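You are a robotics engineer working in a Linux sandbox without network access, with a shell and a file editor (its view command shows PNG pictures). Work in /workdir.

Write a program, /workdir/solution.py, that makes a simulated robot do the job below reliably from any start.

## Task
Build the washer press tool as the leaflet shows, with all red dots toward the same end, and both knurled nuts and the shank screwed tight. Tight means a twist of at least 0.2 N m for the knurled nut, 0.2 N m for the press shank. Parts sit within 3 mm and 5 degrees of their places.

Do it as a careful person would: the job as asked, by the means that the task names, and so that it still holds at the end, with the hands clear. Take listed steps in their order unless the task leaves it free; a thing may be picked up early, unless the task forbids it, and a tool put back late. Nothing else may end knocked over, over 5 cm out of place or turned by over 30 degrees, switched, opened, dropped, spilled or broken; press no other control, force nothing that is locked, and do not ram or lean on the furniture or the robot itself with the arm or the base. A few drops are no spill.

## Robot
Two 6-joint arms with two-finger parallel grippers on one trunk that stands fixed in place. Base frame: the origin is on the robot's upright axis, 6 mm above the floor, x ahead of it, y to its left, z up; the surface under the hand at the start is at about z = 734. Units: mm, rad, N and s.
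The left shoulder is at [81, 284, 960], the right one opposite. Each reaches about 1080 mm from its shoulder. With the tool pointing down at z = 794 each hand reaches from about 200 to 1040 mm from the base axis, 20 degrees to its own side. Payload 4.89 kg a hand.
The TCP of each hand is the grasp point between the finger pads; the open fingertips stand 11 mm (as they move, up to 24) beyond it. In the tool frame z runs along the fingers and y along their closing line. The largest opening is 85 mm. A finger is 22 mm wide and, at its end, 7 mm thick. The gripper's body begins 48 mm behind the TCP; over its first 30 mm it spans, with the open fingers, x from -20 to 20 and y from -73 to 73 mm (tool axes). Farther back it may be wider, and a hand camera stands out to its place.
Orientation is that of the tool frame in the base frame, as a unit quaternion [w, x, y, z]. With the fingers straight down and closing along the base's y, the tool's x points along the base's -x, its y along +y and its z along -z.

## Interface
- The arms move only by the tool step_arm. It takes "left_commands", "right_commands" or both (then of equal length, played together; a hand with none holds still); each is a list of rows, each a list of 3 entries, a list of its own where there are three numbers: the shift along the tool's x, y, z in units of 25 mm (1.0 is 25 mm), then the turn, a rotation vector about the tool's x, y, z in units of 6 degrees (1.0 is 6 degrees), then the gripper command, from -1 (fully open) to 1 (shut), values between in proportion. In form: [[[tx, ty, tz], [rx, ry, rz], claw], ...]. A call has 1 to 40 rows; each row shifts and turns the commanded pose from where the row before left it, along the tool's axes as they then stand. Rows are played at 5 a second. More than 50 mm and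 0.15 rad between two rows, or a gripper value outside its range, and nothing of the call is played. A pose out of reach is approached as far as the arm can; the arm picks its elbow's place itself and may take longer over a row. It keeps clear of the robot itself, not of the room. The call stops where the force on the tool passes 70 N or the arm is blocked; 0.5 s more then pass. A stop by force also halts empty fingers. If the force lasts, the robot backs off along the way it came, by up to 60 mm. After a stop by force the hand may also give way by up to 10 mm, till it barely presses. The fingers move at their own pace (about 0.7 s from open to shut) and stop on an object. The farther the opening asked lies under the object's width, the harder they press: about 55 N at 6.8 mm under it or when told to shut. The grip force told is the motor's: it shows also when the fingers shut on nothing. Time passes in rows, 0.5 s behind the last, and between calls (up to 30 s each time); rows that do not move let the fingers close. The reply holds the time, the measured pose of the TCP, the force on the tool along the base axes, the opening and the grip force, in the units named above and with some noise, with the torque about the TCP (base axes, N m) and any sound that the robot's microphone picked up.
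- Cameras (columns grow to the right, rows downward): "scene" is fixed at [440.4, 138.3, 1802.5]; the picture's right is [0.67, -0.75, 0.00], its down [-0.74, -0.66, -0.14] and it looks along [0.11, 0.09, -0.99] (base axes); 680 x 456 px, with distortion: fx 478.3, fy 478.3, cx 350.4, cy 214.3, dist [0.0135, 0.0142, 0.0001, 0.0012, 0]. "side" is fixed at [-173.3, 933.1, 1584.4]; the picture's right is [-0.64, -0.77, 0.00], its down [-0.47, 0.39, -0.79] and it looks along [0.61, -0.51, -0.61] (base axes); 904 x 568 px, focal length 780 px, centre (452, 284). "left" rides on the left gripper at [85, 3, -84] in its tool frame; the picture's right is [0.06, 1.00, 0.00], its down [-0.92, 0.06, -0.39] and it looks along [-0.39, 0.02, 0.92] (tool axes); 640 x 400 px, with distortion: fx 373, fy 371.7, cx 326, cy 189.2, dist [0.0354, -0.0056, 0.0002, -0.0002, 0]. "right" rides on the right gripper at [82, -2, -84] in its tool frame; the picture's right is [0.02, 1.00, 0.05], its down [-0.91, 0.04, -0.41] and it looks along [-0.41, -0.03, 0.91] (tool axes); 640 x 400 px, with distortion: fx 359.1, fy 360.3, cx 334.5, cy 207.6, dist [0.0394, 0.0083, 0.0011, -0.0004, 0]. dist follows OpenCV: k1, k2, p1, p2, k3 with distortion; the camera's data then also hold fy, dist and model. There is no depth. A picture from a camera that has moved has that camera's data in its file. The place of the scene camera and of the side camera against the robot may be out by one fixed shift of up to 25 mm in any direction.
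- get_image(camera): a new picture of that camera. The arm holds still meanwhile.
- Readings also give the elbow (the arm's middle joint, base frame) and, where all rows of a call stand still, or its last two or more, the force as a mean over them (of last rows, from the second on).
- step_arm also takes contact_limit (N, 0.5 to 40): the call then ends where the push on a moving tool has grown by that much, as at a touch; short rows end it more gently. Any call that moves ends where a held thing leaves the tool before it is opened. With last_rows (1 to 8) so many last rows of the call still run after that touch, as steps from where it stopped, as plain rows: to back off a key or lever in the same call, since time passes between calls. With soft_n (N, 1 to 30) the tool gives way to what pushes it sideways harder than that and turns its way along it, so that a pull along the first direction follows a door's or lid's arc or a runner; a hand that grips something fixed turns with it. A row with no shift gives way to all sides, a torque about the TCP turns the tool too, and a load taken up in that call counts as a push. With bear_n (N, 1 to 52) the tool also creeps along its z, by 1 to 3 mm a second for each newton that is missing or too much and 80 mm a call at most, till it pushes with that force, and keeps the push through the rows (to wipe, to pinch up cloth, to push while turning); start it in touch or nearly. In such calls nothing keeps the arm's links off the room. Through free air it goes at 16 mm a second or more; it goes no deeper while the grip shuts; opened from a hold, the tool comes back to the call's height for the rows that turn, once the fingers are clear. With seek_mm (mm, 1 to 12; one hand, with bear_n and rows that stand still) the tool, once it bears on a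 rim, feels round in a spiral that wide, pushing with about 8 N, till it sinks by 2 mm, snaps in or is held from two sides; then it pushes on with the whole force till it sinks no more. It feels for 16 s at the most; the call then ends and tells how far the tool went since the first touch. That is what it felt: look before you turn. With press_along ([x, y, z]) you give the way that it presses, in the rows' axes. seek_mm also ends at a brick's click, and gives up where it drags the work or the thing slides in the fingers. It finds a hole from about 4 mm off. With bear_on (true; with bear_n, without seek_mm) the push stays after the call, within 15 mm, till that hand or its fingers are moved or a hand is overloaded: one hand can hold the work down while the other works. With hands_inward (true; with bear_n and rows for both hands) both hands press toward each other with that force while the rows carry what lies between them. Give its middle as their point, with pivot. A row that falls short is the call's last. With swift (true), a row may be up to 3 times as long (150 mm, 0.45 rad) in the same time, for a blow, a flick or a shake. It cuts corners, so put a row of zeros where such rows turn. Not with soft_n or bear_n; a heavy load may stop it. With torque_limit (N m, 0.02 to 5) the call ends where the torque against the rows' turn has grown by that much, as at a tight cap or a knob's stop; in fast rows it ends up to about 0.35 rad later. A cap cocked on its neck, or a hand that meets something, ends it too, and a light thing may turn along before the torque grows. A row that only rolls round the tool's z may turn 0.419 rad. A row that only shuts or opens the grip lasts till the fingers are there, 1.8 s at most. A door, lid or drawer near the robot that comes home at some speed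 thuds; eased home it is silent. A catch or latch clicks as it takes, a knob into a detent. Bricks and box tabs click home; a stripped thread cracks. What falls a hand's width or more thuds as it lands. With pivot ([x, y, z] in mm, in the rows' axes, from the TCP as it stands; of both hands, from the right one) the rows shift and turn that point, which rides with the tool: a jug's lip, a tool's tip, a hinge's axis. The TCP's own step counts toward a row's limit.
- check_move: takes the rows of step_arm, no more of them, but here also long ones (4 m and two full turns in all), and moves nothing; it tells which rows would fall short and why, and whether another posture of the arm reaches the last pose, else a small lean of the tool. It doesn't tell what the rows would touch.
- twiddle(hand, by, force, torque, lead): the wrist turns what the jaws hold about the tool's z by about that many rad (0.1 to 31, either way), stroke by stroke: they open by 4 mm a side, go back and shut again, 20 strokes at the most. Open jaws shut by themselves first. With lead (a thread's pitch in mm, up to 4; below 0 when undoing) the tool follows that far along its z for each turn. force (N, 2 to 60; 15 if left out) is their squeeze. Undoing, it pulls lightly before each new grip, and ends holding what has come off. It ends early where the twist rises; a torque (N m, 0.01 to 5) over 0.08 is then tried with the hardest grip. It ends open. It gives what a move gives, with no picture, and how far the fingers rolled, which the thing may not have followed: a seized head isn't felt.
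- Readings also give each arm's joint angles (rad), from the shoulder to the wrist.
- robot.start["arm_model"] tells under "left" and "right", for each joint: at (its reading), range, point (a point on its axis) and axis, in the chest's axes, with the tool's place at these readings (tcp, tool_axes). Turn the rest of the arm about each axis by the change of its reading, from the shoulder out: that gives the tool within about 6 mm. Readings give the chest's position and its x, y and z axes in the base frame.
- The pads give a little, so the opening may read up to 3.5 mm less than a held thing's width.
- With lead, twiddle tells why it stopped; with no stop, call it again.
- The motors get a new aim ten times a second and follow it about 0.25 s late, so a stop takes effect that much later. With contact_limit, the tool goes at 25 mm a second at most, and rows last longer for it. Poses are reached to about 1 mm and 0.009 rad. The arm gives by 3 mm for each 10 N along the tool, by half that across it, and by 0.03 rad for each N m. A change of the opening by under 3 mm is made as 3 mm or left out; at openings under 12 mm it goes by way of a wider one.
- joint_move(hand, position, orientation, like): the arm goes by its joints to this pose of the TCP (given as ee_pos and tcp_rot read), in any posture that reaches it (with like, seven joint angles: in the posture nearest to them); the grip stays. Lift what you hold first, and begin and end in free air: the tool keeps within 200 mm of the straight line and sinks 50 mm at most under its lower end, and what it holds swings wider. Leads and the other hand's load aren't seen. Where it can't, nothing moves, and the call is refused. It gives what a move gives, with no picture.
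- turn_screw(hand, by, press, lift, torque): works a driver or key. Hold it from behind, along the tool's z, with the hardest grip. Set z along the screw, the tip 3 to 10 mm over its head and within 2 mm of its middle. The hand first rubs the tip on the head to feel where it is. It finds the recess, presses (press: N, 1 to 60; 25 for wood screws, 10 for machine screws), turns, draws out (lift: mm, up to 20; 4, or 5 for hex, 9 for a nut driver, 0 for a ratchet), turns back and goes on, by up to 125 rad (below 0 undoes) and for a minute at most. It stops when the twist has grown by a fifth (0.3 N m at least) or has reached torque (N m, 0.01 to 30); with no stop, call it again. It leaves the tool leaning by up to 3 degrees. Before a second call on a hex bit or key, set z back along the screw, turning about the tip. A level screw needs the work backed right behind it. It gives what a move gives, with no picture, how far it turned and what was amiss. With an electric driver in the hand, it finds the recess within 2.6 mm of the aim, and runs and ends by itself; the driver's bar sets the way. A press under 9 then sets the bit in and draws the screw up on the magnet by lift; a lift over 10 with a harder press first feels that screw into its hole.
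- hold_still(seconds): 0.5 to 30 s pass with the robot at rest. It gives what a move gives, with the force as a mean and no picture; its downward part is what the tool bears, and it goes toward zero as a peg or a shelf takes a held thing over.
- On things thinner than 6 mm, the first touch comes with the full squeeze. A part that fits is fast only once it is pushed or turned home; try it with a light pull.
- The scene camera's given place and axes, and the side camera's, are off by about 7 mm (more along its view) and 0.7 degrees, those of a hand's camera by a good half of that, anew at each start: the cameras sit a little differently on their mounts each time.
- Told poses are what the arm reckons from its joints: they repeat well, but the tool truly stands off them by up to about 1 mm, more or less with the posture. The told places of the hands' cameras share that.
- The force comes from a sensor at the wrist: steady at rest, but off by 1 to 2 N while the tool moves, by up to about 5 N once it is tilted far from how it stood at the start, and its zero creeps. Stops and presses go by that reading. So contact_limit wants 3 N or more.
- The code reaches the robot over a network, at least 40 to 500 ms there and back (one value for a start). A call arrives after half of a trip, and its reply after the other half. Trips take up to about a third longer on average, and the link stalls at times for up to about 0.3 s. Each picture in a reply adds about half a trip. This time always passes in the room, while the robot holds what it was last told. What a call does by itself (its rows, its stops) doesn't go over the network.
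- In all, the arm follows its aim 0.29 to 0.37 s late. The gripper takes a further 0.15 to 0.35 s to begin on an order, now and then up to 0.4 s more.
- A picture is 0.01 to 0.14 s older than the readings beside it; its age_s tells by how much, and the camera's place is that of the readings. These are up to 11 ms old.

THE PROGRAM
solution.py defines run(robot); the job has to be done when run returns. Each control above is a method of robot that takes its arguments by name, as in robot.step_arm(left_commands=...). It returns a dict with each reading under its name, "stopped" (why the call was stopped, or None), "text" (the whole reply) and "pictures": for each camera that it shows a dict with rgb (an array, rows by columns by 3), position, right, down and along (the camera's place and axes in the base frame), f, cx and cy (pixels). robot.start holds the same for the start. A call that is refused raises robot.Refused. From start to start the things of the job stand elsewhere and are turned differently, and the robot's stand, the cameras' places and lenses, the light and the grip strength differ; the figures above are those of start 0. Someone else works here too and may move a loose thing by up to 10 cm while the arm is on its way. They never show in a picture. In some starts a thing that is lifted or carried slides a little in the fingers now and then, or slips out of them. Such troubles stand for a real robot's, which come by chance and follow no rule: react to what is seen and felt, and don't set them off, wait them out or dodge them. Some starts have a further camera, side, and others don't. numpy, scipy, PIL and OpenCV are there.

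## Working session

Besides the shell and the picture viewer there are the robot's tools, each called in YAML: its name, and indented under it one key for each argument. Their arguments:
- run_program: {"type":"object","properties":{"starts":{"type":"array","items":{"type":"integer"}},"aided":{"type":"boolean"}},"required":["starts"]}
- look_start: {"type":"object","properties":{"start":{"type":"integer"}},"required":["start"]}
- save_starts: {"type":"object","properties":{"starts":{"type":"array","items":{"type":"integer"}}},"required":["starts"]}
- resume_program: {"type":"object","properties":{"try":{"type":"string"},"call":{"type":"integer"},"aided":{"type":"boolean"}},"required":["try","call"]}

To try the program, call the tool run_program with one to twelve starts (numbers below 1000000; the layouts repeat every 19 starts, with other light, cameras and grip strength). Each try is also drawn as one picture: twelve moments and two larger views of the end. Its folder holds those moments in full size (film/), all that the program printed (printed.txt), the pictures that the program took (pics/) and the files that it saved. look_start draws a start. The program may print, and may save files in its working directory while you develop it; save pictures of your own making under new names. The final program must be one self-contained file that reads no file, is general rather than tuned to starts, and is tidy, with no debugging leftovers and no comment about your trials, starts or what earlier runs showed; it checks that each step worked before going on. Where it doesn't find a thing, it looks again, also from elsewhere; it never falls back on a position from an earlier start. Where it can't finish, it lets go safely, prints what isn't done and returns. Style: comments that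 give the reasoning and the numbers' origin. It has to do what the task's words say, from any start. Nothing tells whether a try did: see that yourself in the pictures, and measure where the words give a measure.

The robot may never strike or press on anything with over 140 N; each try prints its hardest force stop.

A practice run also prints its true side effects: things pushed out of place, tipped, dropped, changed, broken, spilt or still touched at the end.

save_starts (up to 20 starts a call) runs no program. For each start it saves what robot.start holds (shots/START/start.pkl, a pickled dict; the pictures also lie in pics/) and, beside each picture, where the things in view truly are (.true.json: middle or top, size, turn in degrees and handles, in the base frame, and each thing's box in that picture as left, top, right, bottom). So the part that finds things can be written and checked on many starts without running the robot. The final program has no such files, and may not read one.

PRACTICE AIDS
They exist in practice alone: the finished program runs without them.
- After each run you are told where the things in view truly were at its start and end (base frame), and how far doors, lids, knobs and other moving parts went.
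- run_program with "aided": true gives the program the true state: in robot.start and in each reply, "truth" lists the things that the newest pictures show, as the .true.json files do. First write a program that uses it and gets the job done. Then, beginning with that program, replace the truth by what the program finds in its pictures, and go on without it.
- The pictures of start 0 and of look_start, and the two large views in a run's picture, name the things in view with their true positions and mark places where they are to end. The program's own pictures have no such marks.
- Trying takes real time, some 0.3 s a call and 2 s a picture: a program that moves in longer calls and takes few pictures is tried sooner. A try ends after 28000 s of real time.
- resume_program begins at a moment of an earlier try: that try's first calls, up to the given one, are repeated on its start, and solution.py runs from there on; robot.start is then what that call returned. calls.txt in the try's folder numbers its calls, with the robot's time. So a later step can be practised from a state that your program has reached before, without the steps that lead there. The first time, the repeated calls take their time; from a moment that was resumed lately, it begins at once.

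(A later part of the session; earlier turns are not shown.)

View /tmp/s136.png

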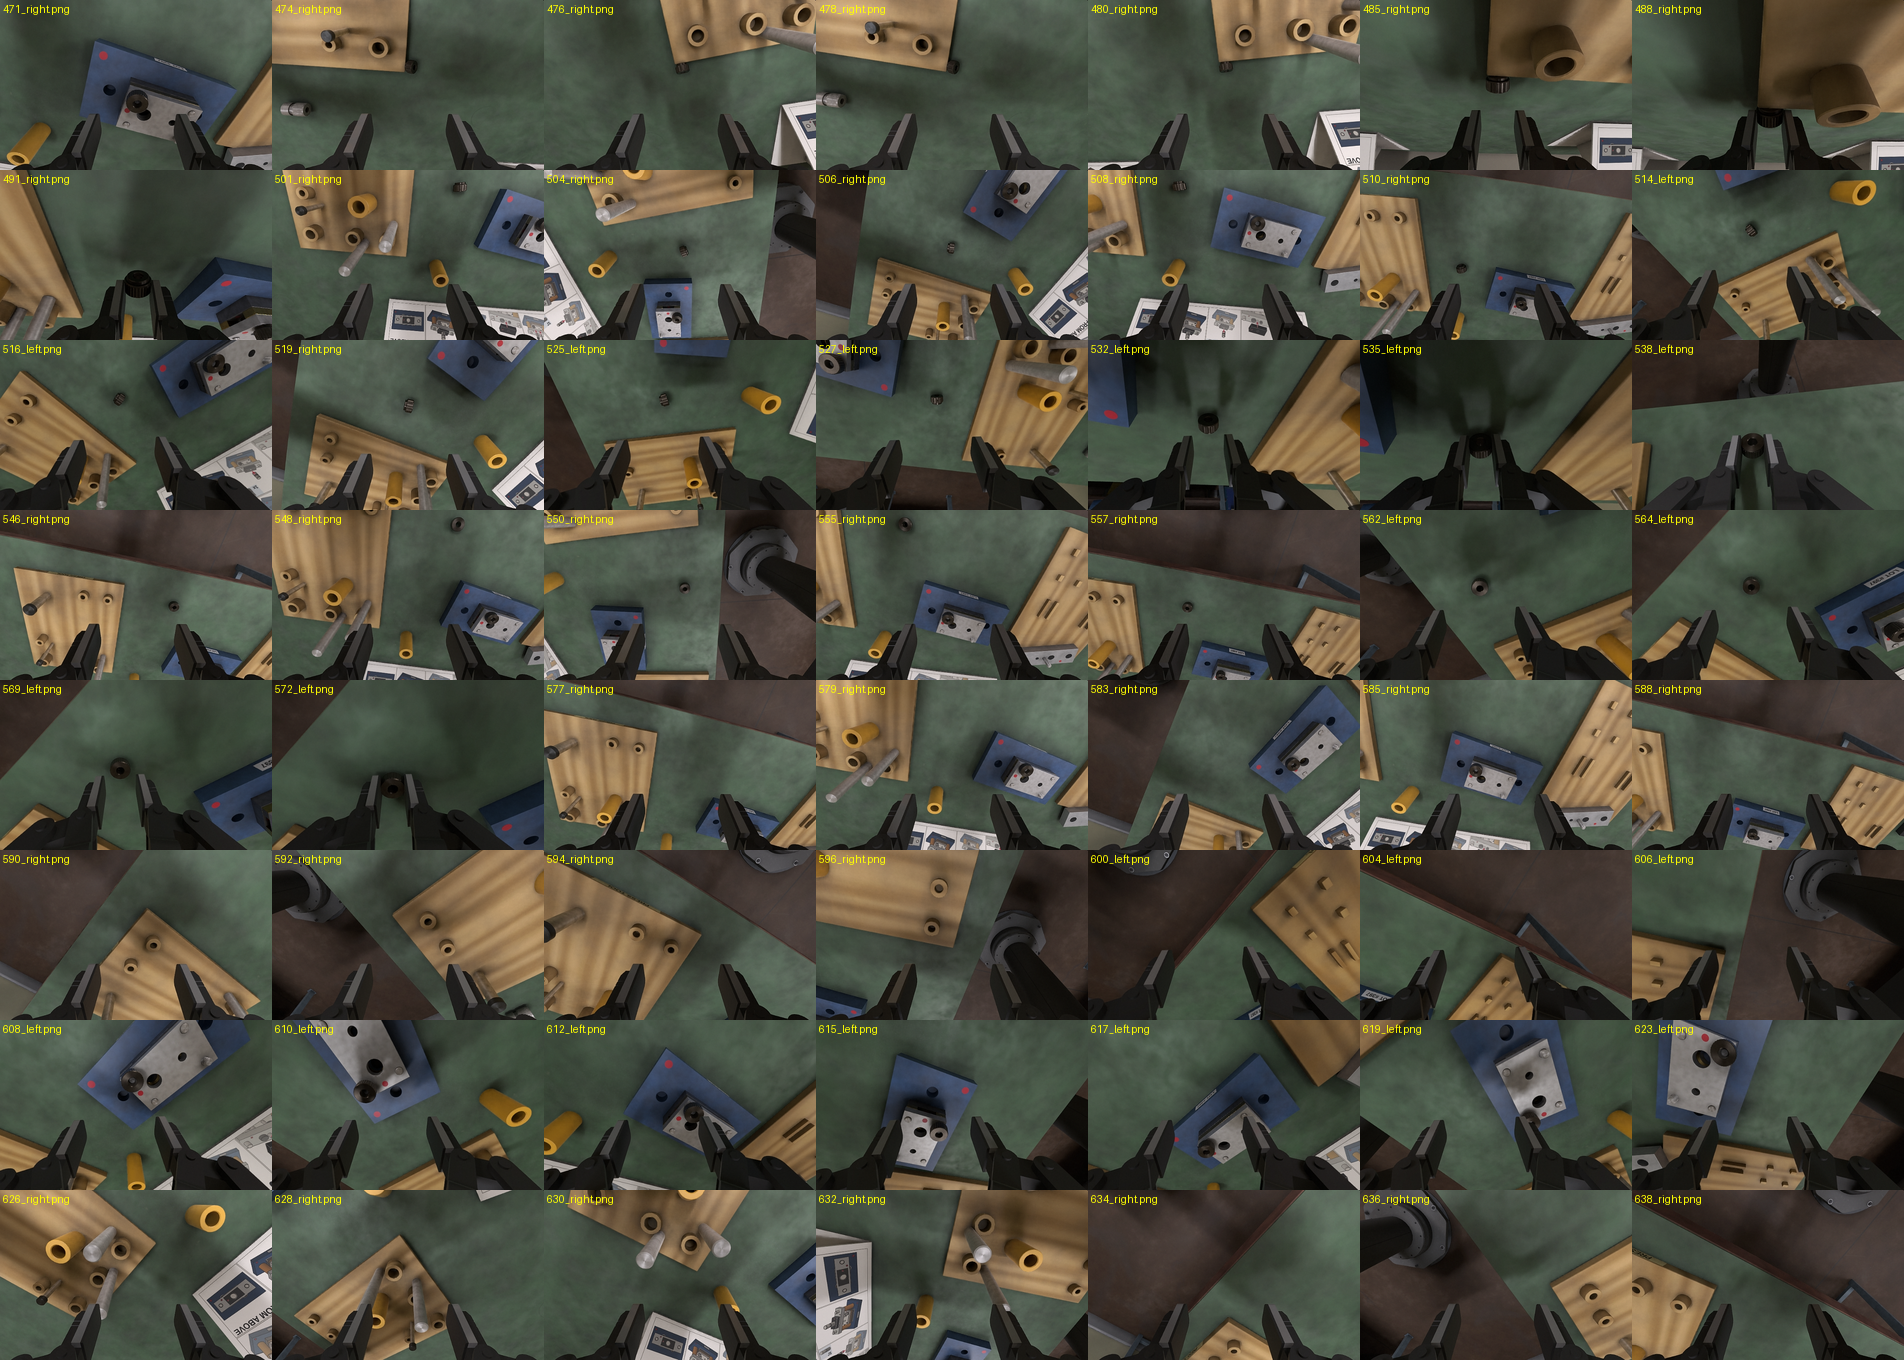

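View /tmp/s134.png

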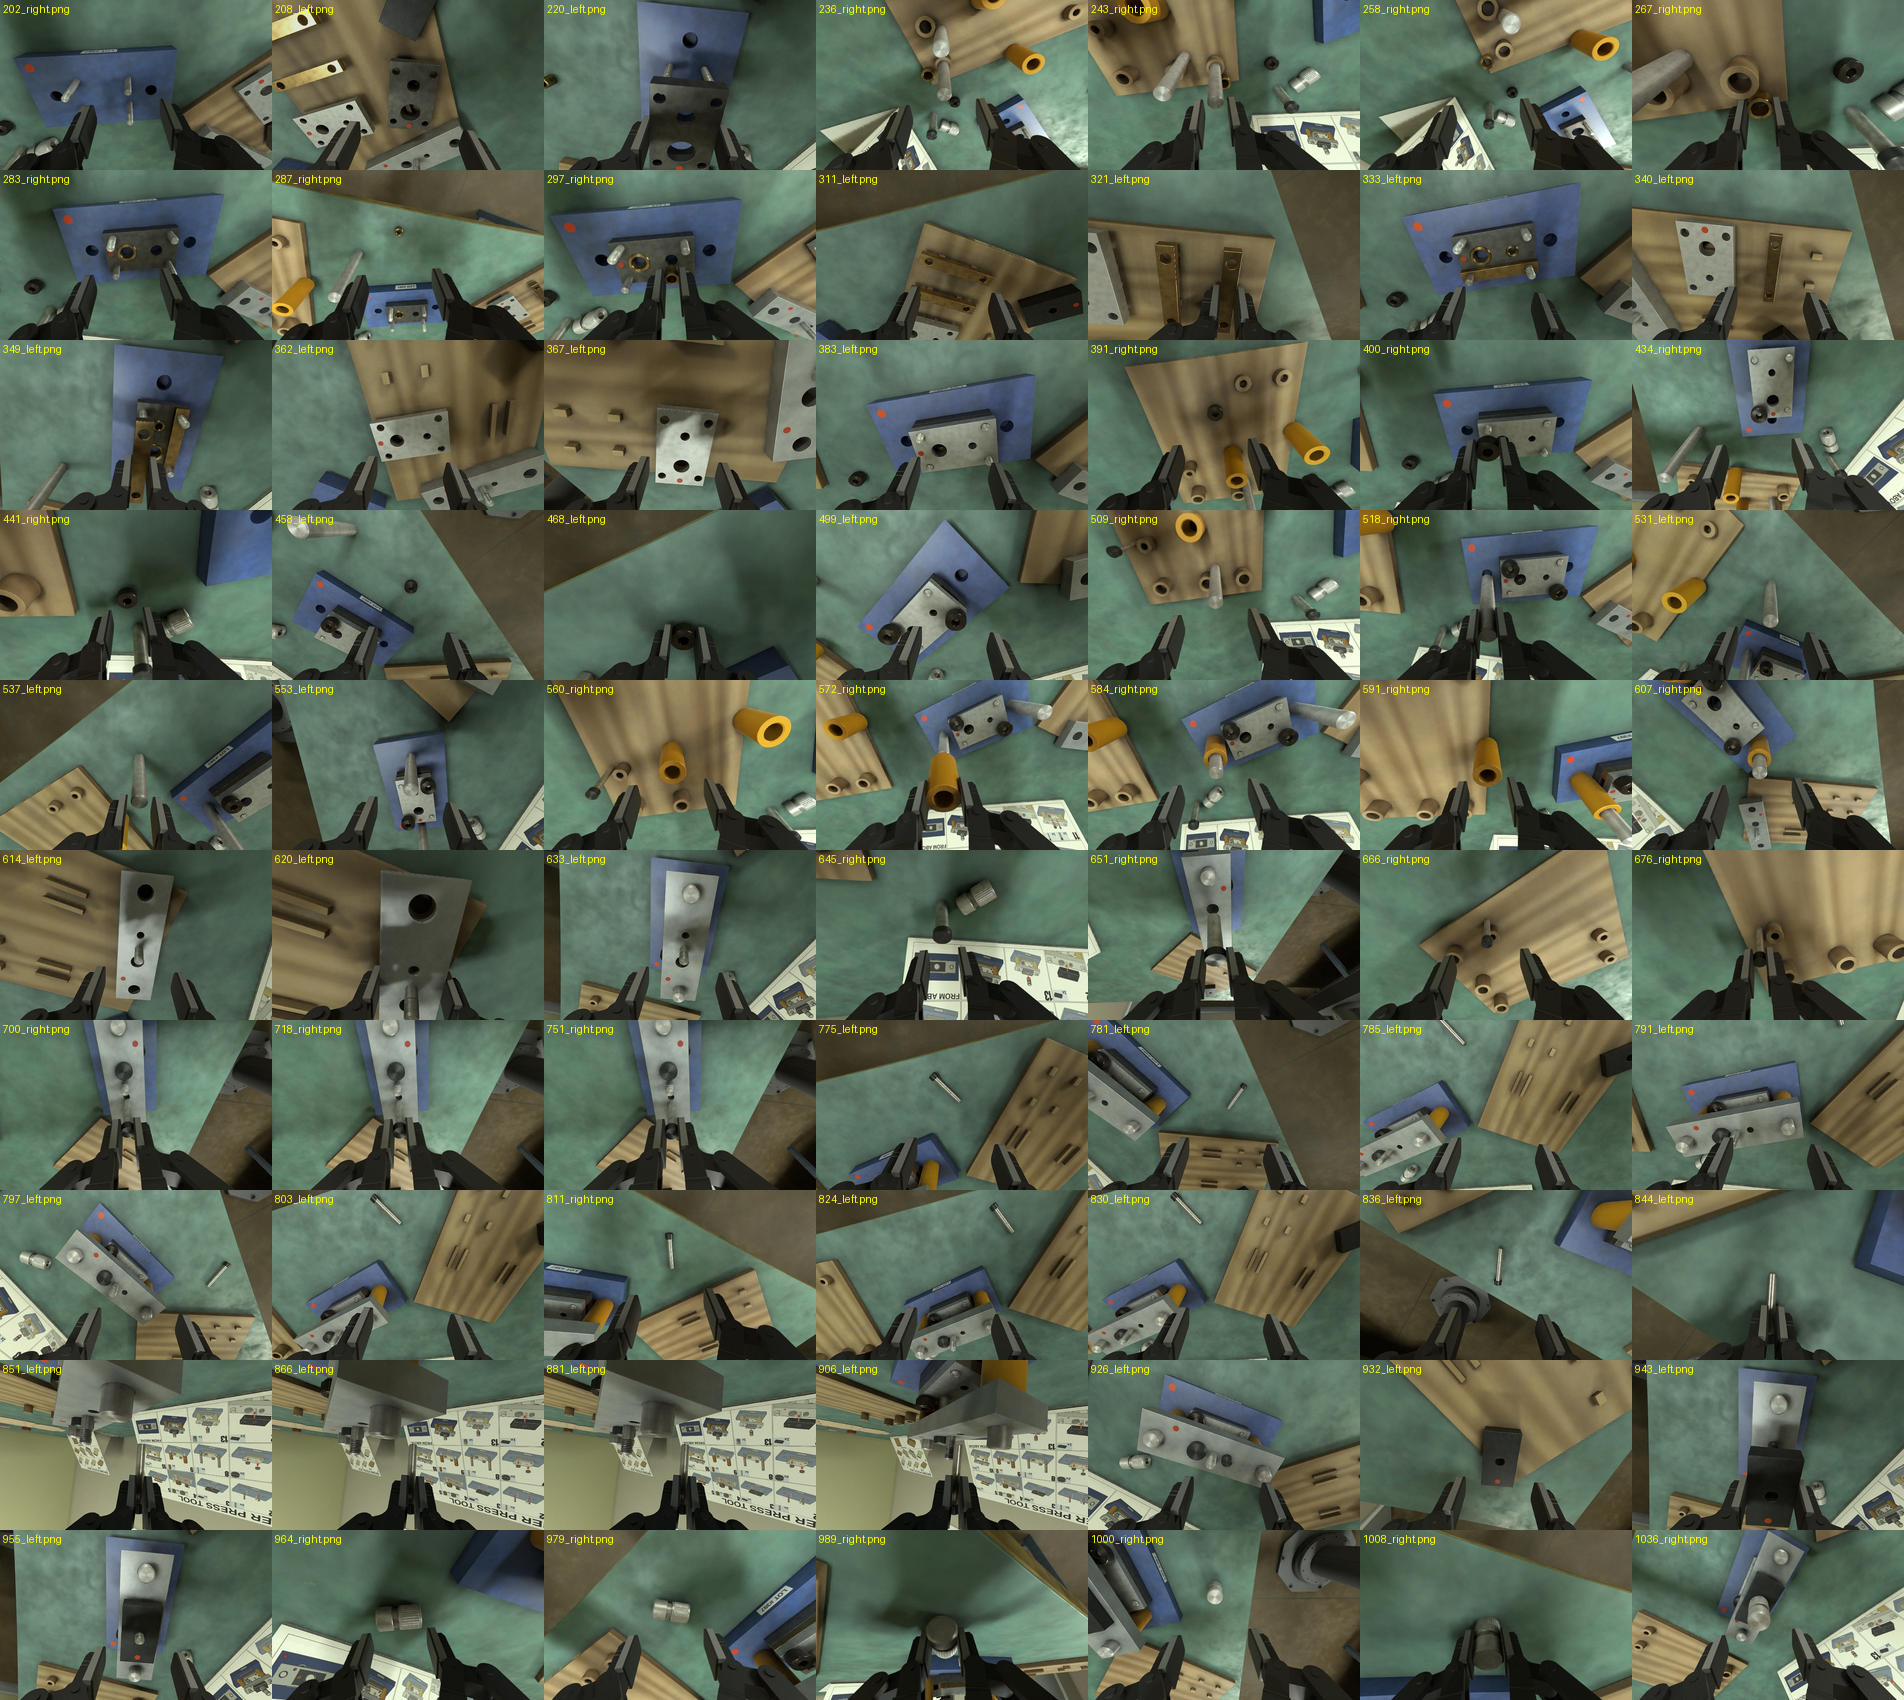

